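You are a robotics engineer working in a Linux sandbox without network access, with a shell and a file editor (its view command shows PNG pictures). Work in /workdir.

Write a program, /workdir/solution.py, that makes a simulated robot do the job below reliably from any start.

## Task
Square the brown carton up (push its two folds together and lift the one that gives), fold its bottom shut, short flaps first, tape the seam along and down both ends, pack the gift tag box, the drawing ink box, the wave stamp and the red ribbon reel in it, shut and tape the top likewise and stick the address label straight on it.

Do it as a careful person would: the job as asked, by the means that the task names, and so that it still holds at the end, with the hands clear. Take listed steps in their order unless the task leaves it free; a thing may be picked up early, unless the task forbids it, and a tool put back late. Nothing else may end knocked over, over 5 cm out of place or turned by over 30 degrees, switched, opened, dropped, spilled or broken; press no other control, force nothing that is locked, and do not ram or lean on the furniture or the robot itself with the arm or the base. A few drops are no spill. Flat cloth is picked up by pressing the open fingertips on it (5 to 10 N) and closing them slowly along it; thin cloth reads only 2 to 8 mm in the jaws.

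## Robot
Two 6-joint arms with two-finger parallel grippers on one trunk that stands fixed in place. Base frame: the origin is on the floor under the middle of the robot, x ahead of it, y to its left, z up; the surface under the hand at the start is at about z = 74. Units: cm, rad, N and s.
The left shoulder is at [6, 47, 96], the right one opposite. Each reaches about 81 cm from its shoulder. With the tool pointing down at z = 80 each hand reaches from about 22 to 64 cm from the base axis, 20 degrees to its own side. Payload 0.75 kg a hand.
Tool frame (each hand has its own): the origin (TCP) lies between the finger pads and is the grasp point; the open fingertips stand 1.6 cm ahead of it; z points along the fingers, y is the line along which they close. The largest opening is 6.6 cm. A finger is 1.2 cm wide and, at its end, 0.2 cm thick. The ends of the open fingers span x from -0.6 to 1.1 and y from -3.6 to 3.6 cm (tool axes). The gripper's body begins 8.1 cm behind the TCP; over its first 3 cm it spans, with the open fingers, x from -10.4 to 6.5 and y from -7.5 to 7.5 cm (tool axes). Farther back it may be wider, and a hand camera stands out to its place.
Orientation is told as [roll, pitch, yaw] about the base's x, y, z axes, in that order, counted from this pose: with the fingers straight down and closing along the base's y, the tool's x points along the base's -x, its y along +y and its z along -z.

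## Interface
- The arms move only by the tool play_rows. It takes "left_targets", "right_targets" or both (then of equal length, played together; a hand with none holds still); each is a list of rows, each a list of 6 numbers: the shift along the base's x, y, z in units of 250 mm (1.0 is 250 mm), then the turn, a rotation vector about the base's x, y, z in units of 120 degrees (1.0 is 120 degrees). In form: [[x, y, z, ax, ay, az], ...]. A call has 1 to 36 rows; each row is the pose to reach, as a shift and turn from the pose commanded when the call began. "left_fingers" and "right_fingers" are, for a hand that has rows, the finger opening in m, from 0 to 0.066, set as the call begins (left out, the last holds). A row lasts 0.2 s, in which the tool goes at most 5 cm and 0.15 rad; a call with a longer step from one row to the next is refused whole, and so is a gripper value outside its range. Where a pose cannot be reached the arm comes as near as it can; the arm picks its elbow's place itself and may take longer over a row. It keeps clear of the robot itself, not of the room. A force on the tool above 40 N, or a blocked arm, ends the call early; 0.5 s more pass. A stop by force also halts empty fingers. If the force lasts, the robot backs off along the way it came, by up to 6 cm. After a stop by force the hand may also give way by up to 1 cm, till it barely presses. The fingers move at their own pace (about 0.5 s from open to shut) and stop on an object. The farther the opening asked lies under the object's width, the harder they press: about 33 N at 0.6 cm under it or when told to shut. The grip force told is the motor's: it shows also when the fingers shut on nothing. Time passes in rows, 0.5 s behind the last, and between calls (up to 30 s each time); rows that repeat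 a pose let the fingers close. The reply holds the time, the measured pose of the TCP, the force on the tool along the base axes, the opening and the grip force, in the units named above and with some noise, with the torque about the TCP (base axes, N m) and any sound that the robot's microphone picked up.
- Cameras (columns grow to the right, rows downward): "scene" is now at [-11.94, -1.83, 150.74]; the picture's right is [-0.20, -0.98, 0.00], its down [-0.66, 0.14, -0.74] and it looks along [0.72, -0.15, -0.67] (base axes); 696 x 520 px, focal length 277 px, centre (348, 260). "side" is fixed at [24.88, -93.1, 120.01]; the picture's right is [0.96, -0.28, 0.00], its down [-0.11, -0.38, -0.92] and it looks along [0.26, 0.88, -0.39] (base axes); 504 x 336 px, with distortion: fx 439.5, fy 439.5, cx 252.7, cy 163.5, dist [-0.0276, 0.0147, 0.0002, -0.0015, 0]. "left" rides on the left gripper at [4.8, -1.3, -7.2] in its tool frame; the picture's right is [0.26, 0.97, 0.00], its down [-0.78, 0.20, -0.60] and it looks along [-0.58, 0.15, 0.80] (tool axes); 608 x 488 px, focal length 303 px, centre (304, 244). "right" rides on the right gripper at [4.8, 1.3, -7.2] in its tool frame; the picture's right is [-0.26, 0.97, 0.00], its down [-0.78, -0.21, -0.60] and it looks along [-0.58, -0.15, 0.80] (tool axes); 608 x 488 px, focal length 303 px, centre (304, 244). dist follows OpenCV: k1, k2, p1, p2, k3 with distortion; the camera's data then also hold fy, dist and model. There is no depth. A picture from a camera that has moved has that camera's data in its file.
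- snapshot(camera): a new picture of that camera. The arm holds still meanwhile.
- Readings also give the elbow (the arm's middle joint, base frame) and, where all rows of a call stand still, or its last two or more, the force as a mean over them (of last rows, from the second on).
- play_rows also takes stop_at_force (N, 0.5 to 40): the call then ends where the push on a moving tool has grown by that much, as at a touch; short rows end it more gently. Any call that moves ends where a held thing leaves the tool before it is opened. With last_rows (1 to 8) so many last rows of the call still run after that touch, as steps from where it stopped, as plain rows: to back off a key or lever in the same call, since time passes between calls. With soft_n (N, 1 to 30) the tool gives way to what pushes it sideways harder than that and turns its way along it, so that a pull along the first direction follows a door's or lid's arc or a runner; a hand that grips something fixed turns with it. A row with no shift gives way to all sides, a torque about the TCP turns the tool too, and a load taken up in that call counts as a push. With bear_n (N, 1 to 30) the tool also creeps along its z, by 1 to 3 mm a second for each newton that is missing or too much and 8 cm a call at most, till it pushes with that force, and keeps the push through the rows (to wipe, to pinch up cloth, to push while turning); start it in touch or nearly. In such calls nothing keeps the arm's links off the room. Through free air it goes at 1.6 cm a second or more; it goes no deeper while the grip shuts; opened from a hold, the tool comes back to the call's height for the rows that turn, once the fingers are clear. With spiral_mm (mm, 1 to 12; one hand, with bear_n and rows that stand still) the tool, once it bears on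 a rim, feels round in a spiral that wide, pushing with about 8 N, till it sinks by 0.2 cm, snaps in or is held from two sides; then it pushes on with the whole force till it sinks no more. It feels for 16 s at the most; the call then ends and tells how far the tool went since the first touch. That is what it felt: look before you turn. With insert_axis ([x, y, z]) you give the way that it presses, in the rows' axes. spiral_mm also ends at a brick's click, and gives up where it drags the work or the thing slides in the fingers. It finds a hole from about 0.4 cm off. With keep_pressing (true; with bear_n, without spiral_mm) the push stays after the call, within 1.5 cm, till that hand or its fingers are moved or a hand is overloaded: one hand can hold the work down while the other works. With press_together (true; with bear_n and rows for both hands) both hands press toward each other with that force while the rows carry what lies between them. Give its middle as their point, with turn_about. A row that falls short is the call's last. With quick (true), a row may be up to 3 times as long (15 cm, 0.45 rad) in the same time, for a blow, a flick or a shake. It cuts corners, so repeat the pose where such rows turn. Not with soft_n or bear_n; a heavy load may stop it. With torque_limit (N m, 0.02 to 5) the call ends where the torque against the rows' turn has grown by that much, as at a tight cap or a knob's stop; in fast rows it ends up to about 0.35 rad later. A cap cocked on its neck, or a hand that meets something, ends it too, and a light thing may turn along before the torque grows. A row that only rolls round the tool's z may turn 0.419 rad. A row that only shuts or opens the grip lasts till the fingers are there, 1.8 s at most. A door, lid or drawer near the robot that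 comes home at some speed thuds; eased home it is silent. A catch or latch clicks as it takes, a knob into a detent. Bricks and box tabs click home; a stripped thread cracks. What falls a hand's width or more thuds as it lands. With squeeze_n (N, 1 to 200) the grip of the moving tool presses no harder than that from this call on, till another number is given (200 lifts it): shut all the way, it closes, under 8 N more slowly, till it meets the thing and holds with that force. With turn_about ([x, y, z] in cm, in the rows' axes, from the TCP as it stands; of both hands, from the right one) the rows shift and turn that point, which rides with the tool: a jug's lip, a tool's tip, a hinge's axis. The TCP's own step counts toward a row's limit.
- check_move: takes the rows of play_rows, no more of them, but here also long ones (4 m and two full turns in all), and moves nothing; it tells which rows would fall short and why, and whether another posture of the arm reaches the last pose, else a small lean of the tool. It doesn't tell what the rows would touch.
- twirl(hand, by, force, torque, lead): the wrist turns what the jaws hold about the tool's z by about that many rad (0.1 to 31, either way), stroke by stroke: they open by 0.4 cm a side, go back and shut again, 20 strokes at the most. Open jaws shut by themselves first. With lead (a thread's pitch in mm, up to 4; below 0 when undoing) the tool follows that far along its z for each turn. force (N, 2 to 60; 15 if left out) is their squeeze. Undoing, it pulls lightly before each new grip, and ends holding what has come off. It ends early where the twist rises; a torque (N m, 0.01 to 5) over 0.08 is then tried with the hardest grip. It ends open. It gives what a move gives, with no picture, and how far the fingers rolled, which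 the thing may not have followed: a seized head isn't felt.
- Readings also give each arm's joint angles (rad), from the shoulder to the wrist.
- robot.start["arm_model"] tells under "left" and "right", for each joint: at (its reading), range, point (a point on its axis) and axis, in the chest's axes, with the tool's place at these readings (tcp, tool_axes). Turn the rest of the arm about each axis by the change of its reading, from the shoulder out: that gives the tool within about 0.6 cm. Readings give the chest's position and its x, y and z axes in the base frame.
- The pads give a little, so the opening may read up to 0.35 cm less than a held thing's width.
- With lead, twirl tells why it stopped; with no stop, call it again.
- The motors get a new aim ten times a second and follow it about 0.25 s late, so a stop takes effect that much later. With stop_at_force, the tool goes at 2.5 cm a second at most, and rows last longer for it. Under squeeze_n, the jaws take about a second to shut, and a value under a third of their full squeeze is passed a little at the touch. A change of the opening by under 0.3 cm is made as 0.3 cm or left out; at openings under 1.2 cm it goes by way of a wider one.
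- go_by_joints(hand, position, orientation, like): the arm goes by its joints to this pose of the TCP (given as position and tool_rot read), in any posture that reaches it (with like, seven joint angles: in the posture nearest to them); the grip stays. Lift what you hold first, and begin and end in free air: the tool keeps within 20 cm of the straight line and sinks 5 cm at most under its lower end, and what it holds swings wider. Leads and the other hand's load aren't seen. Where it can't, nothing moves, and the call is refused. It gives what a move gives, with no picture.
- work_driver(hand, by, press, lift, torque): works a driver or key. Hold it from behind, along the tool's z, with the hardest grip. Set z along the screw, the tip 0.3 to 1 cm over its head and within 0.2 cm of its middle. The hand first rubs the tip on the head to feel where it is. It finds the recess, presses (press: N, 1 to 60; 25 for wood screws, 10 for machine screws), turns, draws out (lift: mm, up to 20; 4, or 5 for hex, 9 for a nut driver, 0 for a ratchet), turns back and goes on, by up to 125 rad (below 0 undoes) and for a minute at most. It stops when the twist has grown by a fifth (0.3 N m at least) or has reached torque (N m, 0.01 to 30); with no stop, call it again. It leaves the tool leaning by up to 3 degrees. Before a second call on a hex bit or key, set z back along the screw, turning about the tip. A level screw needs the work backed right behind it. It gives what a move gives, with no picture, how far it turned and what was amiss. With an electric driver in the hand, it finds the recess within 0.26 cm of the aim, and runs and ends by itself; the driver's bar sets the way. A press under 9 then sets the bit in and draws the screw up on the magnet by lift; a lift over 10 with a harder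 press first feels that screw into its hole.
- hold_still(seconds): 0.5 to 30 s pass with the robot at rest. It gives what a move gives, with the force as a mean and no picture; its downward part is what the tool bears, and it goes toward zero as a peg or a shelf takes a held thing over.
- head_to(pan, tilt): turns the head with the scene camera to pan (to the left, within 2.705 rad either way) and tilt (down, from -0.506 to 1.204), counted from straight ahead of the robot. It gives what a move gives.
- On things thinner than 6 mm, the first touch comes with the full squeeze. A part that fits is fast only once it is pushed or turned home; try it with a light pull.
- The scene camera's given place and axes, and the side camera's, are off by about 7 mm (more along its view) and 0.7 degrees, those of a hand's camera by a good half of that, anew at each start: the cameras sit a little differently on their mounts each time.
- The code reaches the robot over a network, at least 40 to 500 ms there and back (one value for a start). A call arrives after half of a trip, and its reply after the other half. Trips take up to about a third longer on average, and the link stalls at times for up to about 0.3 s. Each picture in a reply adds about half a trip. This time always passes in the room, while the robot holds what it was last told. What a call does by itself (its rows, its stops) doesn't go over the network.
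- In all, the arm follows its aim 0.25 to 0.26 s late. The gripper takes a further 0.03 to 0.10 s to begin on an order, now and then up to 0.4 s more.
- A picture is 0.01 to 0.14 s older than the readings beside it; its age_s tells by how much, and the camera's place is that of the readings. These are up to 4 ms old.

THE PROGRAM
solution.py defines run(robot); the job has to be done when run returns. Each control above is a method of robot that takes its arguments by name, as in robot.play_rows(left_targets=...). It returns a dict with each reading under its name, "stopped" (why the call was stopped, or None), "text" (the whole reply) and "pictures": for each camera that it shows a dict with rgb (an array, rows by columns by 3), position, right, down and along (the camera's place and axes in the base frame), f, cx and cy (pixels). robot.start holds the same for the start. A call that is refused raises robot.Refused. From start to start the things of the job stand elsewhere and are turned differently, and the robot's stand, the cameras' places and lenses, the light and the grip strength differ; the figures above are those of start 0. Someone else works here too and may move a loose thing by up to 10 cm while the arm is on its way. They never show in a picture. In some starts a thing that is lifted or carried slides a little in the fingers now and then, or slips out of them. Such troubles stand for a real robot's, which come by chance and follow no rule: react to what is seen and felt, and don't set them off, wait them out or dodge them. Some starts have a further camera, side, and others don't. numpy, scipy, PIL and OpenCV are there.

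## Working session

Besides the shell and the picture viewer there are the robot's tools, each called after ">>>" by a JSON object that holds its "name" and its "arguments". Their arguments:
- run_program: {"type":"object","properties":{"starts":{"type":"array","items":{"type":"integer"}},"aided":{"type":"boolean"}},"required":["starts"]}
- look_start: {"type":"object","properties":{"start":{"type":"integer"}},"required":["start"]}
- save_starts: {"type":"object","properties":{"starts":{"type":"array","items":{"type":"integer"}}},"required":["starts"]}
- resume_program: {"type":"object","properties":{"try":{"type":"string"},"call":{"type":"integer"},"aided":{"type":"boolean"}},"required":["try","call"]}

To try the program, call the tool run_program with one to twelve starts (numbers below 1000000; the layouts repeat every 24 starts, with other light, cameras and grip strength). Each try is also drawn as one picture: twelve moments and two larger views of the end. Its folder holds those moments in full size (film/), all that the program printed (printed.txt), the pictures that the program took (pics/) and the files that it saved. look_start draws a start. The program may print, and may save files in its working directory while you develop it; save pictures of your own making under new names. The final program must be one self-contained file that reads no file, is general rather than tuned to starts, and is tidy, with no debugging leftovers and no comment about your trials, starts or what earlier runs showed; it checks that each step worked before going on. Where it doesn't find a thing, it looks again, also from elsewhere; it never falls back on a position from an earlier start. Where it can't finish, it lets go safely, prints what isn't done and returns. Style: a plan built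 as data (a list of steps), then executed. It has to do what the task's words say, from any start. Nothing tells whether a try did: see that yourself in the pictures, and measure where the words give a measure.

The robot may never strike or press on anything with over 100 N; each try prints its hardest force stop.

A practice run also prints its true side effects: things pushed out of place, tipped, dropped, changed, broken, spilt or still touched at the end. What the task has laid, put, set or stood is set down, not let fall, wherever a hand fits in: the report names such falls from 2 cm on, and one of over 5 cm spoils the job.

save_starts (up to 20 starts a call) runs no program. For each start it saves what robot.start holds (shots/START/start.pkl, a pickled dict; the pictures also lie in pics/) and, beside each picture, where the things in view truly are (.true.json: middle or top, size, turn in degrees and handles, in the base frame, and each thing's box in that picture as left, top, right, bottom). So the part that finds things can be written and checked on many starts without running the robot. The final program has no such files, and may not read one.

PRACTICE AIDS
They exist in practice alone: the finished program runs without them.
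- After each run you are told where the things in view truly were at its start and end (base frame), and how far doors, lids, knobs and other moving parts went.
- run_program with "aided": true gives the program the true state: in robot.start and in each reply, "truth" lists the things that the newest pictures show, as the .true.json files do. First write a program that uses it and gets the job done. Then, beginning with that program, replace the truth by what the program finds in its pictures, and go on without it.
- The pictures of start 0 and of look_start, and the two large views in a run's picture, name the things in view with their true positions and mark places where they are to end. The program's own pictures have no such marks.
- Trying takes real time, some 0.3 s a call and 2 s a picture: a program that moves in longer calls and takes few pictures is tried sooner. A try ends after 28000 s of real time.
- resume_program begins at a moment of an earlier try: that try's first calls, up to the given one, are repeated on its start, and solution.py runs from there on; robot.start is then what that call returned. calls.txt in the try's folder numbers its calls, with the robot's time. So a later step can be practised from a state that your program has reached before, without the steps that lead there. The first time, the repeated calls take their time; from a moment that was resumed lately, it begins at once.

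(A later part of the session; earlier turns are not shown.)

```bash
cd /workdir && cat src/a_geometry.py src/b_arms.py
```

```text
"""Square up, fold, tape, pack, shut and label a carton with two arms.

Lengths are in cm and forces in N.  Headings, tilts and flap angles are in degrees, joint angles in rad.
"""
import itertools
import math
import re
from dataclasses import dataclass, field, replace

import cv2
import numpy as np
from scipy.optimize import least_squares
from scipy.spatial.transform import Rotation

# ---------------------------------------------------------------- geometry

UP = np.array([0.0, 0.0, 1.0])
NONE = np.zeros(3)
TABLE = 74.0
TOOL_DOWN = np.diag([-1.0, 1.0, -1.0])
TIP = 1.6


class Trouble(Exception):
    """A step did not go as planned."""


def vec(*values):
    return np.array(values, float)


def norm(v):
    return float(np.linalg.norm(v))


def unit(v):
    return v / norm(v)


def sind(degrees):
    return math.sin(math.radians(degrees))


def cosd(degrees):
    return math.cos(math.radians(degrees))


def tand(degrees):
    return math.tan(math.radians(degrees))


def wrap(degrees, period=360):
    return (degrees + period / 2) % period - period / 2


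def level(heading):
    """The level unit vector with this heading."""
    return vec(cosd(heading), sind(heading), 0)


def heading_of(v):
    return math.degrees(math.atan2(v[1], v[0]))


def at_height(point, z):
    return vec(point[0], point[1], z)


def rot_y(a):
    c, s = math.cos(a), math.sin(a)
    return np.array([[c, 0, s], [0, 1.0, 0], [-s, 0, c]])


def rot_z(a):
    c, s = math.cos(a), math.sin(a)
    return np.array([[c, -s, 0], [s, c, 0], [0, 0, 1.0]])


def yawed(degrees):
    return rot_z(math.radians(degrees))


def exp_rot(v):
    return cv2.Rodrigues(np.asarray(v, float))[0]


def log_rot(matrix):
    return Rotation.from_matrix(matrix).as_rotvec()


def roll_pitch_yaw(matrix):
    yaw = math.atan2(matrix[1, 0], matrix[0, 0])
    rest = rot_z(-yaw) @ matrix
    return [math.atan2(-rest[1, 2], rest[1, 1]), math.atan2(-rest[2, 0], rest[0, 0]), yaw]


def about(axis, degrees):
    return exp_rot(axis * math.radians(degrees))


def aim(heading, tilt, roll=0.0):
    """Tool axes that lean from straight down toward a heading, then roll about the fingers."""
    return yawed(heading) @ rot_y(math.radians(180 - tilt)) @ yawed(roll)


def tip_at(point, axes):
    """The tool pose that puts the fingertips at a point."""
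    return point - axes[:, 2] * TIP, axes


def shifted(pose, shift):
    return pose[0] + shift, pose[1]


def gap(a, b):
    """The distance and the angle between two poses."""
    return norm(a[0] - b[0]), math.acos(np.clip((np.sum(a[1] * b[1]) - 1) / 2, -1, 1))


def between(a, b, count):
    """Evenly spaced poses after a, up to b."""
    turn = log_rot(b[1] @ a[1].T)
    return [(a[0] + (b[0] - a[0]) * i / count, exp_rot(turn * i / count) @ a[1]) for i in range(1, count + 1)]


def cuboid(xs, ys, zs):
    return np.array([[x, y, z] for x in xs for y in ys for z in zs], float)


def drum(x, y, radius, zs, sides=20):
    return np.array([[x + radius * cosd(a), y + radius * sind(a), z] for a in np.arange(sides) * 360 / sides for z in zs])


# ---------------------------------------------------------------- the arms

HANDS = ('left', 'right')
OTHER = {'left': 'right', 'right': 'left'}
UPPER_ARM, FOREARM, WRIST, ELBOW_BEND = 30.594, 30.0, 20.0, 0.1974
LOW_STOPS = vec(-3.054, -1.815, 0.62, -3.054, -1.832, -3.054)
HIGH_STOPS = vec(3.054, 1.2217, 3.106, 3.054, 2.199, 3.054)
TRAILING = vec(1.5, 10, 7, 3, 3, 4) / 1000
STIFFNESS = vec(86, 270, 225, 35, 75, 20) * 100
WIDEST, REACH = 6.6, 59.3
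HAND_HULL = np.vstack([cuboid((0,), (-3.6, 3.6), (TIP,)), cuboid((-2.2, 2.2), (-8, 8), (-6.5, -9.5)),
                       cuboid((6.5,), (-3, 3), (-7, -9)), cuboid((-10.4,), (-2.5, 2.5), (-10, -13.5)),
                       cuboid((-3, 3), (-3, 3), (-WRIST,))])


class Slipped(Trouble):
    """What the fingers held has left them."""


class Arm:
    """One arm's kinematics, its latest readings and what it has been told.

    A pose is (TCP, tool axes).  misread: what has to be added to the joints' readings; offset: how far the hand has been
    seen off besides; load: the corners of what is held; bearing: where pushes act; the last two in the tool's axes.
    """

    def __init__(self, name):
        self.name, self.sense = name, -1.0 if name == 'left' else 1.0
        self.shoulder = vec(6, -47 * self.sense, 96)
        self.pose = self.goal = self.sent = self.joints = self.aimed = self.force = self.width = self.squeeze = None
        self.trim = self.push = self.offset = self.bearing = NONE
        self.lag = self.misread = np.zeros(6)
        self.load = None

    def read(self, reply):
        self.joints = np.delete(vec(*reply[f'{self.name}_joint angles']), 2) + self.misread
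        self.pose = self.chain(self.joints)[0]
        self.force = vec(*reply[f'{self.name}_contact_force'])
        self.width, self.squeeze = reply[f'{self.name}_gripper_width'], reply[f'{self.name}_grasp_force']

    def room(self, joints):
        """The least distance from the joints' stops."""
        return float(np.minimum(joints - self.misread - LOW_STOPS, HIGH_STOPS - joints + self.misread).min())

    def as_read(self, joints):
        """The pose that the robot takes these true joint angles for."""
        return self.chain(joints - self.misread)[0]

    def rest(self):
        """Take the measured pose for the commanded one."""
        self.goal, self.sent, self.aimed = self.pose, self.as_read(self.joints), self.joints
        self.trim = self.push = NONE

    def seen_off(self, by):
        """The hand has been seen so far from where it was thought to be; this holds till it travels elsewhere."""
        self.offset, self.shoulder = self.offset + by, self.shoulder + by
        self.pose, self.goal, self.sent = (shifted(pose, by) for pose in (self.pose, self.goal, self.sent))

    def catch_up(self, free):
        """Trim the command by what the hand is off its goal along these base axes."""
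        trim = self.trim + 0.8 * np.clip(self.goal[0] - self.pose[0], -1.5, 1.5) * free
        self.trim = trim * 3 / max(3, norm(trim))

    def chain(self, joints):
        """The pose, the elbow, the wrist and the axes of the six joints."""
        waist = rot_z(self.sense * joints[0])
        elbow = self.shoulder + waist @ rot_y(joints[1] + ELBOW_BEND)[:, 2] * UPPER_ARM
        forearm = waist @ rot_y(joints[1] + joints[2])
        wrist = elbow + forearm[:, 2] * FOREARM
        rolled = forearm @ rot_z(self.sense * joints[3])
        axes = rolled @ rot_y(joints[4]) @ rot_z(self.sense * joints[5])
        pins = [self.sense * UP, waist[:, 1], waist[:, 1], self.sense * forearm[:, 2], rolled[:, 1], self.sense * axes[:, 2]]
        return (wrist + axes[:, 2] * WRIST, axes), elbow, wrist, np.array(pins)

    def postures(self, pose):
        """Both sets of joint angles that give a pose, whatever the joints' stops."""
        x, y, z = pose[0] - pose[1][:, 2] * WRIST - self.shoulder
        span = math.sqrt(x * x + y * y + z * z)
        if not 5 < span < UPPER_ARM + FOREARM - 0.01:
            return []
        waist, slope = math.atan2(y, x), math.atan2(math.hypot(x, y), z)
        upper = slope - math.acos((UPPER_ARM ** 2 + span ** 2 - FOREARM ** 2) / (2 * UPPER_ARM * span)) - ELBOW_BEND
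        fore = slope + math.acos((FOREARM ** 2 + span ** 2 - UPPER_ARM ** 2) / (2 * FOREARM * span))
        m = (rot_z(waist) @ rot_y(fore)).T @ pose[1]
        bend = math.acos(min(1.0, max(-1.0, m[2, 2])))
        return [vec(self.sense * waist, upper, fore - upper, self.sense * math.atan2(k * m[1, 2], k * m[0, 2]),
                    k * bend, self.sense * math.atan2(k * m[2, 1], -k * m[2, 0])) for k in (1, -1)]

    def nearest(self, pose, joints):
        return min(self.postures(pose), key=lambda q: abs(q - joints)[3:5].sum(), default=None)

    def room_along(self, joints, path):
        """The least distance from the joints' stops and from a straight wrist along a path; below 0 if it is not possible."""
        room, last = self.room(joints), path[0]
        for pose in path[1:]:
            distance, angle = gap(last, pose)
            for part in between(last, pose, math.ceil(max(distance / 4, angle / 0.15, 1))):
                following = self.nearest(part, joints)
                if following is None or abs(following - joints).max() > 0.9:
                    return -1.0
                joints, room = following, min(room, self.room(following), abs(following[4]) - 0.1)
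            last = pose
        return room

    def posture_for(self, path):
        """The room along a path and the joint angles to begin it with."""
        options = [(self.room_along(q, path), q) for q in self.postures(path[0])]
        return max(options, key=lambda o: min(o[0], 0.25) + 0.1 * (o[1][4] > 0) * (o[0] > 0.05), default=(-1.0, None))

    def within_reach(self, pose):
        """The pose, drawn in if it is a little too far off."""
        out = pose[0] - pose[1][:, 2] * WRIST - self.shoulder
        return shifted(pose, -unit(out) * np.clip(norm(out) - REACH, 0, 3))

    def commands(self, path, push):
        """What to command so that the soft joints follow a path and press with a force: (pose, joints' state) a row."""
        lag, last, rows = self.lag, self.aimed, []
        for i, pose in enumerate(path):
            joints = self.nearest(self.within_reach(shifted(pose, self.trim)), last)
            if joints is None or self.room(joints) < min(-0.1, self.room(last) - 1e-6) or abs(joints - last).max() > 0.7:
                raise Trouble(f'the {self.name} arm cannot follow its path at {np.round(pose[0])}')
            lag, last = np.clip(lag + (joints - last) / 0.012, -1, 1), joints
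            (tcp, axes), elbow, wrist, pins = self.chain(joints)
            levers = np.cross(pins, tcp - np.array([self.shoulder, self.shoulder, elbow, wrist, wrist, wrist]))
            yielding = (levers + np.cross(pins, axes @ self.bearing)) / STIFFNESS[:, None]
            upper, fore, hand = np.diff([self.shoulder, elbow, wrist, tcp], axis=0) @ np.cross(pins[1], UP) / (30, 30, 20)
            sag = vec(0, 12 * upper + 11 * fore + 3 * hand, 6 * fore + 3 * hand, -0.55 * levers[3, 2], -0.25 * levers[4, 2], 0) / 1000
            force = self.push + (push - self.push) * min(1, (i + 1) / min(len(path), 4))
            told = np.clip(joints + TRAILING * lag - sag + yielding @ force, LOW_STOPS + self.misread - 0.01, HIGH_STOPS + self.misread + 0.01)
            rows.append((self.as_read(told), (lag, joints)))
        return rows

    def lowest(self, pose=None):
        """The height of the lowest point of hand and load."""
        tcp, axes = pose or self.pose
        return tcp[2] + (np.vstack([HAND_HULL, HAND_HULL if self.load is None else self.load]) @ axes[2]).min()

    def raised(self, pose, floor):
        """The pose lifted till hand and load clear a height, and drawn in if the arm is too short for that."""
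        tcp = pose[0] + UP * max(0.0, floor - self.lowest(pose))
        out = tcp - pose[1][:, 2] * WRIST - self.shoulder
        if tcp[2] > pose[0][2] and norm(out) > 58:
            tcp = tcp - unit(at_height(out, 0)) * (norm(out[:2]) - math.sqrt(58 ** 2 - out[2] ** 2))
        return tcp, pose[1]

    def sweep(self, first, last, floor):
        """A path that is straight in the joints but keeps above a height."""
        for count in range(2, 120):
            path = [self.chain(first + (last - first) * i / count)[0] for i in range(count + 1)]
            steps = np.array([gap(a, b) for a, b in zip(path, path[1:])]).max(0)
            if steps[0] < 4.4 and steps[1] < 0.135 and abs(last - first).max() / count < 0.2:
                break
        return [self.raised(pose, floor) for pose in path[1:]]


class Motion:
    """Moves the two arms along paths."""

    def __init__(self, robot):
        self.robot = robot
        self.left, self.right = Arm('left'), Arm('right')
        self.arms = {'left': self.left, 'right': self.right}
        self.heard = []
        self.read(robot.start)
        for arm in self.arms.values():
            arm.rest()

    def read(self, reply):
        for arm in self.arms.values():
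            arm.read(reply)
        self.heard += str(reply.get('heard') or '').replace(',', ' ').split()

    def play(self, paths, fingers=None, push=None, **options):
        """Play one path for each named hand, a pose a row."""
        count = max(map(len, paths.values()))
        paths = {hand: path + path[-1:] * (count - len(path)) for hand, path in paths.items()}
        push = {hand: (push or {}).get(hand, self.arms[hand].push) for hand in paths}
        options.update({f'{hand}_fingers': min(width, WIDEST) / 100 for hand, width in (fingers or {}).items()})
        for _ in range(8):
            paths = self._play_till_stop(paths, push, options)
            if not paths:
                return
        raise Trouble('the arm stops again and again')

    def _play_till_stop(self, paths, push, options):
        """Returns what is left of the paths after a harmless stop."""
        arms = [self.arms[hand] for hand in paths]
        rows, last = [], [arm.sent for arm in arms]
        for i, row in enumerate(zip(*(arm.commands(paths[arm.name], push[arm.name]) for arm in arms))):
            steps = np.array([gap(a, b[0]) for a, b in zip(last, row)]).max(0)
            parts = math.ceil(max(steps[0] / 4.9, steps[1] / 0.147, 1))
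            rows += [(i, poses, [state for _, state in row]) for poses in zip(*(between(a, b[0], parts) for a, b in zip(last, row)))]
            last = rows[-1][1]
        for first in range(0, len(rows), 36):
            chunk = rows[first:first + 36]
            targets = {f'{arm.name}_targets': [[*((poses[k][0] - arm.sent[0]) / 25).tolist(),
                                                *(log_rot(poses[k][1] @ arm.sent[1].T) * 1.5 / math.pi).tolist()]
                                               for _, poses, _ in chunk] for k, arm in enumerate(arms)}
            reply = self.robot.play_rows(**targets, **options)
            self.read(reply)
            short = [key for key in reply if 'out of reach' in key]
            if reply['stopped'] or short:
                for arm in arms:
                    arm.rest()
                why = reply['stopped'] or short[0]
                if 'left the tool' not in why:
                    raise Trouble(why)
                if any(arm.load is not None and (len(arms) == 1 or f'{arm.name} hand' in why) for arm in arms):
                    raise Slipped(why)
                row = int((re.findall(r'row (\d+)', why) or [1])[0])
                return {hand: path[chunk[min(row, len(chunk)) - 1][0]:] for hand, path in paths.items()}
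            for arm, pose, state in zip(arms, *chunk[-1][1:]):
                arm.goal, arm.sent, arm.push = paths[arm.name][chunk[-1][0]], pose, push[arm.name]
                arm.lag, arm.aimed = state
        return None

    def move(self, ways, speed=15.0, spin=0.6, hold=0, **options):
        """Go straight through a pose or a list of poses with each named hand, both in step."""
        ways = {hand: way if isinstance(way, list) else [way] for hand, way in ways.items()}
        paths = {hand: [self.arms[hand].goal] for hand in ways}
        for k in range(max(map(len, ways.values()))):
            ends = {hand: way[min(k, len(way) - 1)] for hand, way in ways.items()}
            distance, angle = np.array([gap(paths[hand][-1], ends[hand]) for hand in ways]).max(0)
            count = math.ceil(max(distance / speed * 5, angle / spin * 5, 1) - 1e-6)
            for hand in ways:
                paths[hand] += between(paths[hand][-1], ends[hand], count)
        self.play({hand: path[1:] + path[-1:] * hold for hand, path in paths.items()}, **options)

    def shift(self, hand, by, **options):
        self.move({hand: shifted(self.arms[hand].goal, by)}, **options)

    def stay(self, hands, rows=3, **options):
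        self.play({hand: [self.arms[hand].goal] * rows for hand in hands}, **options)

    def grip(self, hand, width, rows=4, **options):
        self.stay([hand], rows, fingers={hand: width}, **options)

    def settle(self, *hands, within=0.25, free=(1, 1, 1)):
        """Trim the command till the hands read where they are meant to be, along the base axes in which they are free."""
        for _ in range(3):
            off = [arm for arm in map(self.arms.get, hands) if norm((arm.goal[0] - arm.pose[0]) * free) > within]
            if not off:
                return
            for arm in off:
                arm.catch_up(free)
            self.stay([arm.name for arm in off], 2)

    def descend(self, hand, pose):
        """Go down to a pose step by step; False, and up again, if something is in the way."""
        arm = self.arms[hand]
        first = arm.goal
        for count, stage in enumerate(between(first, pose, math.ceil(gap(first, pose)[0]))):
            step, before = arm.goal[0][2] - stage[0][2], arm.pose[0][2]
            self.move({hand: stage}, speed=6)
            behind = arm.pose[0][2] - stage[0][2]
            if count == 0:
                arm.trim = arm.trim - UP * np.clip(behind - 0.15, 0, 0.6)
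            elif before - arm.pose[0][2] < 0.4 * step and behind > 0.85:
                self.move({hand: first})
                return False
        return True

    def lower(self, hand, pose):
        """Go down to a pose in small steps, but no farther than the hand follows."""
        arm = self.arms[hand]
        for stage in between(arm.goal, pose, math.ceil(gap(arm.goal, pose)[0] / 0.6)):
            before = arm.pose[0][2]
            self.move({hand: stage}, speed=3, hold=1)
            if before - arm.pose[0][2] < 0.2 and arm.pose[0][2] - stage[0][2] > 0.4:
                return False
        return True

    def feel(self, poses):
        """Lower each hand from above its pose in small steps till it sinks no more; returns how far above the pose it is then."""
        depth = dict.fromkeys(poses, -0.9)
        self.move({hand: shifted(pose, UP * 0.9) for hand, pose in poses.items()}, speed=4, hold=1)
        sinking = list(poses)
        while sinking:
            before = {hand: self.arms[hand].pose[0][2] for hand in sinking}
            for hand in sinking:
                depth[hand] += 0.45
            self.move({hand: shifted(poses[hand], -UP * depth[hand]) for hand in sinking}, speed=2.5, hold=1)
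            sinking = [hand for hand in sinking if before[hand] - self.arms[hand].pose[0][2] > 0.15
                       or self.arms[hand].pose[0][2] - self.arms[hand].goal[0][2] < 0.1]
            if max(depth.values()) > 2.6:
                raise Trouble('nothing is felt under the fingers')
        log('felt', *[f'{h} {depth[h]:.1f} {self.arms[h].pose[0][2] - poses[h][0][2]:.2f}' for h in poses])
        return {hand: self.arms[hand].pose[0][2] - pose[0][2] for hand, pose in poses.items()}

    def press(self, poses, force):
        """Feel for what lies under each hand at its pose and press on it."""
        heights = self.feel(poses)
        for hand, height in heights.items():
            self.arms[hand].seen_off(-UP * height)
        self.move(poses, speed=3, hold=1, push=dict.fromkeys(poses, -UP * force))
        return heights

    def by_joints(self, arm, pose, like):
        joints = arm.nearest(pose, like)
        if joints is None:
            raise Trouble(f'the {arm.name} hand cannot reach {np.round(pose[0])}')
        sent = arm.as_read(joints)
        reply = self.robot.go_by_joints(hand=arm.name, position=(sent[0] - arm.offset).tolist(), orientation=roll_pitch_yaw(sent[1] @ TOOL_DOWN),
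                                        like=np.insert(joints - arm.misread, 2, 0).tolist())
        self.read(reply)
        arm.rest()
        if reply['stopped']:
            raise Trouble(reply['stopped'])
        arm.goal, arm.sent, arm.aimed = pose, sent, arm.nearest(pose, arm.joints)

    def take_stock(self):
        """Make sure of what both arms are told, by a small move to a stated pose."""
        for arm in self.arms.values():
            self.by_joints(arm, arm.raised(arm.pose, arm.lowest() + 1), arm.joints)

    def lift(self, hands, floor, push=None):
        """Ease off and rise till these hands clear a height."""
        arms = [self.arms[hand] for hand in hands]
        ups = {arm.name: arm.raised(arm.goal, floor) for arm in arms}
        push = {hand: (push or {}).get(hand, NONE) for hand in hands}
        if any(gap(ups[arm.name], arm.goal)[0] > 0.2 or norm(arm.push - push[arm.name]) > 0 for arm in arms):
            self.move(ups, speed=18, push=push)

    def travel(self, ways, floor, fingers=None, speed=15.0, push=None):
        """Up, across above a height and down to the first pose of each way, in a posture that can go on along that way."""
        ways = {hand: way if isinstance(way, list) else [way] for hand, way in ways.items()}
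        self.lift(list(ways), floor, push)
        paths = {}
        for hand, way in ways.items():
            arm = self.arms[hand]
            arm.seen_off(-arm.offset)
            arm.trim, above = NONE, arm.raised(way[0], floor)
            room, joints = arm.posture_for([above] + way)
            if room < -0.05:
                raise Trouble(f'the {hand} hand cannot reach {np.round(way[0][0])}')
            present = arm.nearest(arm.goal, arm.joints)
            if present[4] * joints[4] < 0 or min(abs(present[4]), abs(joints[4])) < 0.12:
                self.lift([hand], floor + 7, push)
                above = arm.raised(above, floor + 7)
                self.by_joints(arm, above, joints)
                paths[hand] = [above]
            else:
                paths[hand] = arm.sweep(present, joints, floor)
        self.play(paths, fingers, push)
        if any(gap(self.arms[hand].goal, way[0])[0] > 0.05 for hand, way in ways.items()):
            self.move({hand: way[0] for hand, way in ways.items()}, speed)
```

```bash
cd /workdir && cat src/e_job.py src/z_plan.py dev/harness.py
```

```text
# ---------------------------------------------------------------- looking

HEAD = dict(pan=-0.3, tilt=0.9)
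PARK = {'left': (vec(31, 27, 103), aim(-30, 15)), 'right': (vec(34, -52, 103), aim(0, 15))}
LOW_FLOOR = 83.0


def remounted(view, mount):
    """A camera's (eye, axes), shifted and turned on its mount."""
    return view[0] + view[1] @ mount[:3], view[1] @ exp_rot(np.radians(mount[3:]))


def carried(view, first, last):
    """A camera's (eye, axes) after the hand that bears it has gone from one pose to another."""
    turn = last[1] @ first[1].T
    return last[0] + turn @ (view[0] - first[0]), turn @ view[1]


class Job(Motion):
    """The robot with all that it has found out so far."""

    def __init__(self, robot):
        super().__init__(robot)
        self.table_colours = {}
        self.mounts = dict.fromkeys(('scene', *HANDS), np.zeros(6))
        self.goods, self.held = [replace(goods) for goods in GOODS], dict.fromkeys(HANDS)
        self.edge = self.label = self.gun = self.gun_home = self.gun_grip = self.gun_hold = self.tube = self.box = None
        self.floor = LOW_FLOOR

    def look(self, camera='scene'):
        picture = Picture(self.robot.snapshot(camera=camera)['pictures'][camera], self.table_colours.get(camera))
        self.table_colours[camera] = picture.table
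        picture.eye, picture.axes = remounted((picture.eye, picture.axes), self.mounts[camera])
        if camera in HANDS:
            arm = self.arms[camera]
            picture.eye, picture.axes = carried((picture.eye + arm.offset, picture.axes), arm.as_read(arm.joints), arm.pose)
            finger = np.vstack([cuboid((-0.7, 1.2), (-0.4, 0.6), (2.0,)), cuboid((-2.5, 2.6), (-1.2, 4.5), (-5,))]) + vec(0, arm.width / 2, 0)
            picture.hidden_only_by([arm.pose[0] + (finger * (1, side, 1)) @ arm.pose[1].T for side in (1, -1)])
        if self.edge:
            picture.crop(self.edge)
        return picture

    def park(self, *hands):
        """Take these hands out of the view; one that arrives off its mark is told its pose anew."""
        hands = [hand for hand in hands or HANDS if gap(self.arms[hand].goal, PARK[hand])[0] > 1.5]
        if hands:
            self.travel({hand: PARK[hand] for hand in hands}, self.floor)
        for arm in map(self.arms.get, hands):
            if arm.load is None and gap(arm.pose, arm.goal)[0] > 0.45:
                self.by_joints(arm, arm.goal, arm.joints)


def front_edge(picture):
    """The x at which the table top begins."""
    xs, ys = np.meshgrid(np.arange(20, 46, 0.25), np.arange(-60, 15, 1.0), indexing='ij')
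    top = sample(picture.paint('table'), picture.project(np.dstack([xs, ys, np.full_like(xs, TABLE)]))) > 0.5
    begins = np.array([top[i:i + 8].all(0) & ~top[i - 1] for i in range(4, len(top) - 8)])
    votes = np.convolve(begins.sum(1), np.ones(5), 'same')
    if votes.max() < 8:
        raise Trouble("the table's edge is not to be seen")
    return float(xs[4 + votes.argmax(), 0])


def fit_goods(picture, goods, guess, reach):
    turning = goods.period > 15
    fit = locate(picture, goods.shape, guess, reach, range(0, goods.period, 15), (2, 2, 15 * turning, 0))
    return refine(picture, goods.shape, fit.values, (1, 1, 8 * turning, 0.4), slack=0.7) if picture.eye[2] < 115 else fit


def find_goods(picture, goods, guess, reach):
    fit = fit_goods(picture, goods, guess, reach)
    return fit.values if fit.good else None


def find_gun(picture, guess, reach):
    fit = locate(picture, gun_shape, np.append(guess, GUN_MIDDLE), reach, range(-45, 46, 5), (2, 2, 6, 0))
    if picture.eye[2] < 115:
        fit = refine(picture, gun_shape, fit.values, (1, 1, 4, 0.5), slack=0.8)
    return fit.values[:3] if fit.good else None


def find_label(picture, guess, reach):
    fit = locate(picture, label_shape, guess, reach, range(-45, 46, 5), (2, 2, 8, 0), on_dark=True)
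    return fit.values if fit.good and fit.edges > 0.7 else None


def find_flat_carton(picture):
    fit = locate(picture, tube_shape, vec(48, -14, 0, 2, TABLE), 18, range(-50, 51, 5), (2, 2, 6, 0, 0))
    return fit.values if fit.good else None


def views(job):
    """Pictures of the table from one place after the other."""
    job.park()
    yield job.look()
    for hand, x, y in (('left', 42, 10), ('right', 44, -50), ('right', 52, -20), ('left', 50, 20), ('left', 33, 10), ('right', 42, -78)):
        heading = heading_of(vec(x, y, 0) - job.arms[hand].shoulder)
        job.travel({hand: (vec(x, y, 102), aim(heading, 10))}, job.floor, {hand: WIDEST})
        yield job.look(hand)
        yield job.look()
        job.park()


def survey(job):
    job.edge = job.tube = job.gun = job.label = None
    for goods in job.goods:
        goods.place = None
    for picture in views(job):
        if job.edge is None:
            job.edge = front_edge(picture)
            picture.crop(job.edge)
        if job.tube is None:
            job.tube = find_flat_carton(picture)
        if job.gun is None:
            job.gun = find_gun(picture, vec(44, -52, 5), 16)
        if job.label is None:
            job.label = find_label(picture, vec(61, 9, 0, LABEL_HEIGHT), 12)
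        for goods in job.goods:
            if goods.place is None:
                goods.place = find_goods(picture, goods, vec(48, 0, 0, TABLE), 28)
        if all(found is not None for found in (job.tube, job.gun, job.label, *(goods.place for goods in job.goods))):
            return
    raise Trouble('not all things are to be seen')


# ---------------------------------------------------------------- calibration

# The joints read off in patterns that nearly cancel at the fingertips, and a little each by itself.
MISREADINGS = np.radians([(-1.1, 0, 0, 3.5, 0, 0), (0, 0.4, -0.6, 0, 1.7, 0), (0, 0, 0, 0, 0, 2.2), *np.eye(6)[:3] * 0.35])
# Where the hands look from: x, y, z, heading, tilt.
LOOKOUTS = {'left': [(38, 8, 99, -35, 0), (38, -3, 95, -60, 20), (46, 6, 94, -90, 32), (30, -2, 95, -20, 20)],
            'right': [(38, -28, 99, 45, -5), (32, -24, 96, 0, 15), (46, -42, 95, 90, 25), (44, -12, 95, 55, 10)]}
# The unknowns: the three cameras' mounts, the two arms' misreadings, then the shift and turn of each thing.
MOUNT, MISREAD, THINGS = {'scene': slice(0, 6), 'left': slice(6, 12), 'right': slice(12, 18)}, {'left': slice(18, 24), 'right': slice(24, 30)}, 30


def sight(picture, camera, parts_of, arm=None):
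    """A picture, and parts as it shows them if the unknowns have given values.  arm: the one that has carried the camera there."""
    joints, pose = (arm.joints, arm.pose) if arm else (None, None)
    ahead = [((part - picture.eye) @ picture.axes[:, 2]).min() > 3 for _, part in parts_of(np.zeros(60))]

    def shape(unknowns):
        eye, axes = remounted((picture.eye, picture.axes), unknowns[MOUNT[camera]])
        if arm:
            eye, axes = carried((eye, axes), pose, arm.chain(joints + unknowns[MISREAD[camera]] @ MISREADINGS)[0])
        return [(names, picture.eye + (part - eye) @ axes @ picture.axes.T) for names, part in itertools.compress(parts_of(unknowns), ahead)]
    return picture, shape


def calibrate(job):
    """Find the things, and from how all cameras see them, how the joints misread and how the cameras sit."""
    job.robot.head_to(**HEAD)
    job.take_stock()
    survey(job)
    things = [(tube_shape, job.tube), (label_shape, job.label)] + [(goods.shape, goods.place) for goods in job.goods]

    def table_top(unknowns):
        return [part for (shape, place), by in zip(things, unknowns[THINGS:].reshape(-1, 3)) for part in shape(np.append(place[:3] + by, place[3:]))]

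    job.park()
    sights = [sight(job.look(), 'scene', table_top)]
    for hand, arm in job.arms.items():
        for x, y, z, heading, tilt in LOOKOUTS[hand]:
            job.travel({hand: (vec(x, y, z), aim(heading, tilt))}, LOW_FLOOR + 5, {hand: WIDEST})
            job.stay([hand], 1)
            picture = job.look(hand)
            sights.append(sight(picture, hand, table_top, arm))
        fingers = fingertip_parts(arm.pose, arm.width)
        sights.append(sight(picture, hand, lambda _, parts=fingers: parts))
        job.park()
    spread = np.r_[0.5, 0.5, 1, 0.5, 0.5, 0.5, np.tile((0.3, 0.3, 0.5, 0.3, 0.3, 0.3), 2), np.ones(12), np.tile((3, 3, 5), len(things))]
    unknowns, shares = adjust(sights, 0 * spread, spread, (8, 6, 5, 4, 3, 2, 1.2, 0.7, 0.4, 0.2))
    for camera in job.mounts:
        job.mounts[camera] = job.mounts[camera] + unknowns[MOUNT[camera]]
    for hand, arm in job.arms.items():
        change = unknowns[MISREAD[hand]] @ MISREADINGS
        arm.misread, arm.joints = arm.misread + change, arm.joints + change
        arm.pose = arm.chain(arm.joints)[0]
    job.take_stock()
    log('calib', *[np.degrees(arm.misread) for arm in job.arms.values()], [round(edges * 100) for edges, _ in shares])
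    if np.median([edges for edges, _ in shares]) < 0.6:
        raise Trouble('the pictures do not agree')
    survey(job)


# ---------------------------------------------------------------- the plan

ATTEMPTS = 4
PLAN = [
    ('find the things and calibrate the arms', calibrate),
    ('move the tape gun aside', park_gun),
    ('move the near goods aside', move_aside, ('right',)),
    ('lay the flat carton out', lay_out_carton),
    ('move the other goods aside', move_aside, HANDS),
    ('square the carton up', square_carton),
    ('stand it on its top flaps', stand_up),
    ('fold the short bottom flaps', fold_short_flaps),
    ('fold the near long bottom flap', fold_long_flap, 1, (1.8, 2.7, 3.2, 3.5)),
    ('fold the far long bottom flap', fold_long_flap, 0, (3.5,) * 4),
    ('tape the bottom', tape_seam),
    ('lay the tape gun aside', park_gun),
    ('check the bottom tape', check_tape, park_gun),
    ('turn the carton over', turn_over),
    ('spread its long flaps', spread_flaps),
    ('pack the gift tag box', pack, 'gift tag box', 4.7, 2.8, 25, 2),
    ('pack the drawing ink box', pack, 'drawing ink box', 0, -3.7, 0, 0),
    ('pack the wave stamp', pack, 'wave stamp', -4, 2.8, -22, 0),
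    ('pack the red ribbon reel', pack, 'red ribbon reel', 0, 3.2, 0, 0),
    ('turn its ends to the hands', turn_round),
    ('fold the short top flaps', fold_short_flaps),
    ('fold the near long top flap', fold_long_flap, 1, (1.8, 2.7, 3.2, 3.5)),
    ('fold the far long top flap', fold_long_flap, 0, (3.5,) * 4),
    ('tape the top', tape_seam),
    ('put the tape gun back', return_gun),
    ('check the top tape', check_tape, return_gun),
    ('slide the carton away from the label feeder', slide_box, -16, -29),
    ('take the address label', take_label),
    ('lay the label on the top', lay_label),
    ('press the label down', press_label),
    ('check the label with the hands clear', check_label),
]


def note_loss(job, hand):
    """What a hand held has slipped out: it is to be looked for."""
    arm = job.arms[hand]
    if job.held[hand]:
        job.held[hand][0].place = None
    else:
        job.gun = vec(*(arm.pose[0] - gun_axes(job) @ job.gun_hold[0])[:2], heading_of(gun_axes(job)[:, 0]))
    arm.load = job.held[hand] = None


def recover(job):
    """Let go of the carton, bring both hands into free air and set down the goods that they hold."""
    for arm in job.arms.values():
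        arm.trim = arm.bearing = NONE
    job.stay(HANDS, 4, push=dict.fromkeys(HANDS, NONE))
    for hand, arm in job.arms.items():
        if arm.load is not None and arm.width < 1.2:
            note_loss(job, hand)
        if arm.load is None and arm.width > 0.1 and arm.squeeze > 4:
            job.grip(hand, arm.width + 1.5)
        if arm.load is None and arm.goal[0][2] < job.floor:
            job.shift(hand, UP * 2 - arm.goal[1][:, 2] * 2, speed=6)
    job.lift(HANDS, job.floor + 2)
    job.take_stock()
    for hand in HANDS:
        if job.held[hand]:
            set_down(job, hand)


def leave_off(job):
    if job.right.load is not None:
        return_gun(job)
    job.park()


def attempt(job, what, act, *arguments):
    try:
        act(job, *arguments)
        return True
    except Exception as trouble:
        print(f'Trouble in "{what}": {trouble}')
        return False


def execute(job, plan):
    for number, step in enumerate(plan):
        for _ in range(ATTEMPTS):
            if attempt(job, *step):
                break
            any(attempt(job, 'recover', recover) for _ in range(ATTEMPTS))
        else:
            attempt(job, 'leave off', leave_off)
            print('Not done:', '; '.join(what for what, *_ in plan[number:]))
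            return
    print('All steps are done.')


def run(robot):
    execute(Job(robot), PLAN)


# ================= DEV HARNESS =================
import glob, pickle, os, traceback
np.set_printoptions(precision=1, suppress=True, linewidth=170)
STOP = None; FROM = None; EXTRA = None; QUIET = True
def freeze(o):
    if isinstance(o, dict): return ('#dict', [(freeze(k), freeze(v)) for k, v in o.items()])
    if isinstance(o, (list, tuple, set)): return ('#' + type(o).__name__, [freeze(v) for v in o])
    if type(o).__name__ in globals() and hasattr(o, '__dict__'): return ('#obj', type(o).__name__, freeze(o.__dict__))
    return o
def thaw(o):
    if not isinstance(o, tuple): return o
    if o[0] == '#goods': return o[1]
    if o[0] == '#dict': return {thaw(k): thaw(v) for k, v in o[1]}
    if o[0] == '#obj':
        x = object.__new__(globals()[o[1]]); x.__dict__.update(thaw(o[2])); return x
    return {'#list': list, '#tuple': tuple, '#set': set}[o[0]](thaw(v) for v in o[1])
class Spy:
    def __init__(s, robot):
        s.r = robot; s.start = robot.start; s.Refused = robot.Refused; s.n = 0; s.t = robot.start['t']; s.pics = 0
        s.truth = {t['name']: t for t in robot.start.get('truth', [])}; s.fresh = {}; s.shots = []; s.job = None; s.step = ''; s.pending = None
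    def __getattr__(s, name):
        def call(**k):
            if s.pending:
                n, st, hs = s.pending; s.pending = None
                open('trace.txt', 'a').write(re.sub(r' +', ' ', f'{n} {s.t:.0f} ' + '>'.join(st[-3:]) + ''.join(f' {h[0].upper()} {a.goal[0]} d{a.pose[0] - a.goal[0]} F{np.round(a.force)} w{a.width}' for h in hs for a in [s.job.arms[h]])).replace('[ ', '[').replace('. ', ' ').replace('.]', ']') + '\n')
            r = getattr(s.r, name)(**k); s.n += 1; s.t = r.get('t', s.t)
            if name == 'play_rows':
                s.pending = (s.n, [f.name for f in traceback.extract_stack()[:-1] if f.name not in ('go', 'run', 'execute', '<module>', '_run_code', '_run_module_as_main', 'play', '_play_till_stop', 'call')], [h for h in HANDS if h + '_targets' in k])
            if r.get('stopped'): log('STOP', r['stopped'][:120])
            odd = [x for x in r if not x.startswith(('left_', 'right_', 'chest', 'head')) and not x.startswith(('stops so', 'stopped in', 'taken')) and 'joints allow' not in x and x not in ('t', 'stopped', 'text', 'pictures', 'truth', 'heard')]
            if odd: log('ODD', s.n, name, {x: str(r[x])[:150] for x in odd})
            open('text.txt', 'a').write(f'#{s.n} {name} ' + r.get('text', '')[:1500] + '\n')
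            if r.get('heard') and 'rip' not in r['heard'] or 'snap' in str(r.get('heard')): log('heard', r['heard'])
            if name == 'snapshot':
                s.pics += 1; s.fresh = {t['name']: t for t in r.get('truth', [])}; s.truth.update(s.fresh)
                raw = {a: b for a, b in r['pictures'][k['camera']].items() if a != 'rgb'}
                s.shots.append(dict(n=s.n, t=s.t, step=s.step, camera=k['camera'], raw=raw, truth=s.fresh, job=state(s.job)))
                pickle.dump(s.shots, open('shots.pkl', 'wb'))
            return r
        return call
_print = print
def print(*a):
    _print(' '.join(map(str, a))[:110])
def state(job): return freeze({k: v for k, v in job.__dict__.items() if k != 'robot'})
def log(*a):
    t = ' '.join([f'{SPY.t:.0f}'] + [str(np.round(x, 1) if isinstance(x, (float, np.ndarray)) else x) for x in a])
    t = re.sub(r' +', ' ', t).replace('[ ', '[').replace(' ]', ']')
    open('log.txt', 'a').write(t + '\n')
    if not QUIET: print(t)
def true_carton(T=None):
    T = {k[13:]: v for k, v in (SPY.fresh if T is None else T).items() if k.startswith('brown carton')}
    a = [T[k]['now'] for k in ('left wall', 'right wall') if k in T] + [180 - T[k]['now'] for k in ('back wall',) if k in T]
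    th = math.radians(a[0]) if a else math.pi / 2
    e = vec(math.cos(th), -math.sin(th), 0); n = vec(math.sin(th), math.cos(th), 0)
    mid = {'front': -7 * e + vec(0, .175, 0), 'back': 7 * e - vec(0, .175, 0), 'left': vec(-10, 0, 0) - .175 * n, 'right': vec(10, 0, 0) + .175 * n}
    P = []
    for k, t in T.items():
        w = k.split()
        if k == '': P.append((mid['front'], t['centre']))
        elif k.endswith('wall'): P.append((mid[w[0]], t['centre']))
        elif k.endswith('flap'): P.append((mid[w[0]] + UP * (5.07 if w[0] in ('front', 'back') else 4.68) * (1 if w[1] == 'top' else -1), t['pivot']))
    if len(P) < 3: return None
    A = np.array([p[0] for p in P]); B = np.array([p[1] for p in P], float)
    K = Rotation.align_vectors(B - B.mean(0), A - A.mean(0))[0].as_matrix(); c = B.mean(0) - K @ A.mean(0)
    return c, K, math.degrees(th), {''.join(x[0] for x in k.split()[:2]): round(t['now']) for k, t in sorted(T.items()) if k.endswith('flap')}
def tc(tag='', snap=False):
    if snap: SPY.snapshot(camera='scene')
    r = true_carton()
    if r: log(tag, 'TRUE c', r[0], 'ex', round(heading_of(r[1][:, 0]), 1), 'ez', str(np.round(r[1][:, 2], 2).tolist()), 'th', round(r[2]), ' '.join(f'{k}{v}' for k, v in r[3].items() if abs(v) > 4))
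def ti(name):
    t = SPY.fresh.get(name)
    return (vec(*t['centre']), t['yaw'], t.get('tilt')) if t else None
def true_gun(T, near):
    t = T.get('blue tape gun')
    if not t: return None
    H = vec(*t['handles'][0]); d = vec(*t['centre']) - H
    def res(x):
        G = exp_rot(x)
        return [*(G @ vec(9.37, 1.8, 0) - d) * 5, math.degrees(math.acos(np.clip(G[2, 2], -1, 1))) - t['tilt'], wrap(heading_of(G[:, 0]) - t['yaw']) * math.hypot(G[0, 0], G[1, 0]) * .5]
    return H, exp_rot(least_squares(res, log_rot(near)).x)
def tg(*fit):
    job = SPY.job; box = job.box; G = job.right.pose[1] @ job.gun_hold[1].T; t = true_gun(SPY.fresh, G); c = true_carton(); B = np.array([box.along, box.across, UP])
    o = ['gun est', B @ (on_gun(job, ROLLER) - box.top), 'bank', round(math.degrees(G[2, 2]))]
    if t and c:
        ex = c[1][:, 0] * np.sign(c[1][:, 0] @ box.along); B = np.array([ex, np.cross(UP, ex), UP])
        o += ['TRUE', B @ (t[0] + t[1] @ ROLLER - c[0] - UP * 5.25), 'bank', round(math.degrees(t[1][2, 2])), 'yaw', round(math.degrees(t[1][:, 2] @ ex)), 'lean', round(math.degrees(math.atan2(t[1][:, 0] @ ex, -t[1][2, 0])))]
    log(*o, 'F', np.round(B @ job.right.force), *fit)
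def arms(tag='', hands=HANDS):
    log(tag, *[x for h in hands for a in [SPY.job.arms[h]] for x in (h[0].upper(), a.pose[0], 'd', a.pose[0] - a.goal[0], 'F', np.round(a.force), 'w', a.width)])
def run(robot):
    global SPY
    SPY = Spy(robot); job = SPY.job = Job(SPY); first = 0; saved = []
    if robot.start['t'] > 0:
        for f in sorted(glob.glob('/workdir/runs/*/steps.pkl'), reverse=True):
            hit = [e for e in pickle.load(open(f, 'rb')) if -6 < e['t'] - SPY.t < 3 and all(abs(e['p'][h] - job.arms[h].joints).max() < 0.02 for h in HANDS if len(e['p'][h]) == 6) and len(e['p']['left']) == 6]
            if hit:
                e = hit[-1]
                if FROM: e = ([x for x in hit if x['next'] == FROM] or hit)[0]
                job.__dict__.update(thaw(e['job'])); job.left, job.right = job.arms['left'], job.arms['right']; job.held = {h: v and (next(g for g in job.goods if g.name == v[0].name), v[1]) for h, v in job.held.items()}; SPY.n = e['n']
                for a in job.arms.values():
                    for k, v in Arm(a.name).__dict__.items(): a.__dict__.setdefault(k, v)
                name = FROM or e['next']; first = [p[0] for p in PLAN].index(name) if name else len(PLAN); print('resumed', f[14:17], name); break
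        else: print('NO STATE'); return
    def wrapped(i, what, act):
        def go(job, *a):
            SPY.step = what
            try: act(job, *a)
            except Exception as e:
                log('TROUBLE in', what, ':', str(e)[:150], [f.name + ':' + str(f.lineno) for f in traceback.extract_tb(e.__traceback__)[1:(4 if isinstance(e, Trouble) else 12)]]); raise
            saved.append(dict(t=SPY.t, n=SPY.n, p={h: job.arms[h].joints - job.arms[h].misread for h in HANDS}, job=state(job), next=PLAN[i + 1][0] if i + 1 < len(PLAN) else None))
            pickle.dump(saved, open('steps.pkl', 'wb')); log(f'#{SPY.n} {what}')
        return go
    last = [p[0] for p in PLAN].index(STOP) + 1 if STOP else len(PLAN)
    execute(job, [(p[0], wrapped(i, p[0], p[1]), *p[2:]) for i, p in enumerate(PLAN)][first:last])
    if EXTRA and 'hands clear' in SPY.step: EXTRA(job)
    print('pictures', SPY.pics, 'last step:', SPY.step, SPY.n)
def inspect(job):
    b = job.box
    if b is None: return
    try:
        for hand, pose in (('right', (b.top + b.along * 16 + UP * 12 - b.across * 6, aim(b.heading + 150, 15))), ('right', (b.top - b.along * 3 + UP * 13, aim(b.heading + 60, 5)))):
            job.travel({hand: pose}, job.floor, {hand: WIDEST}); job.look(hand); log('label', ti('address label')); tc()
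        job.park()
    except Trouble as e: log('inspect', e)
```

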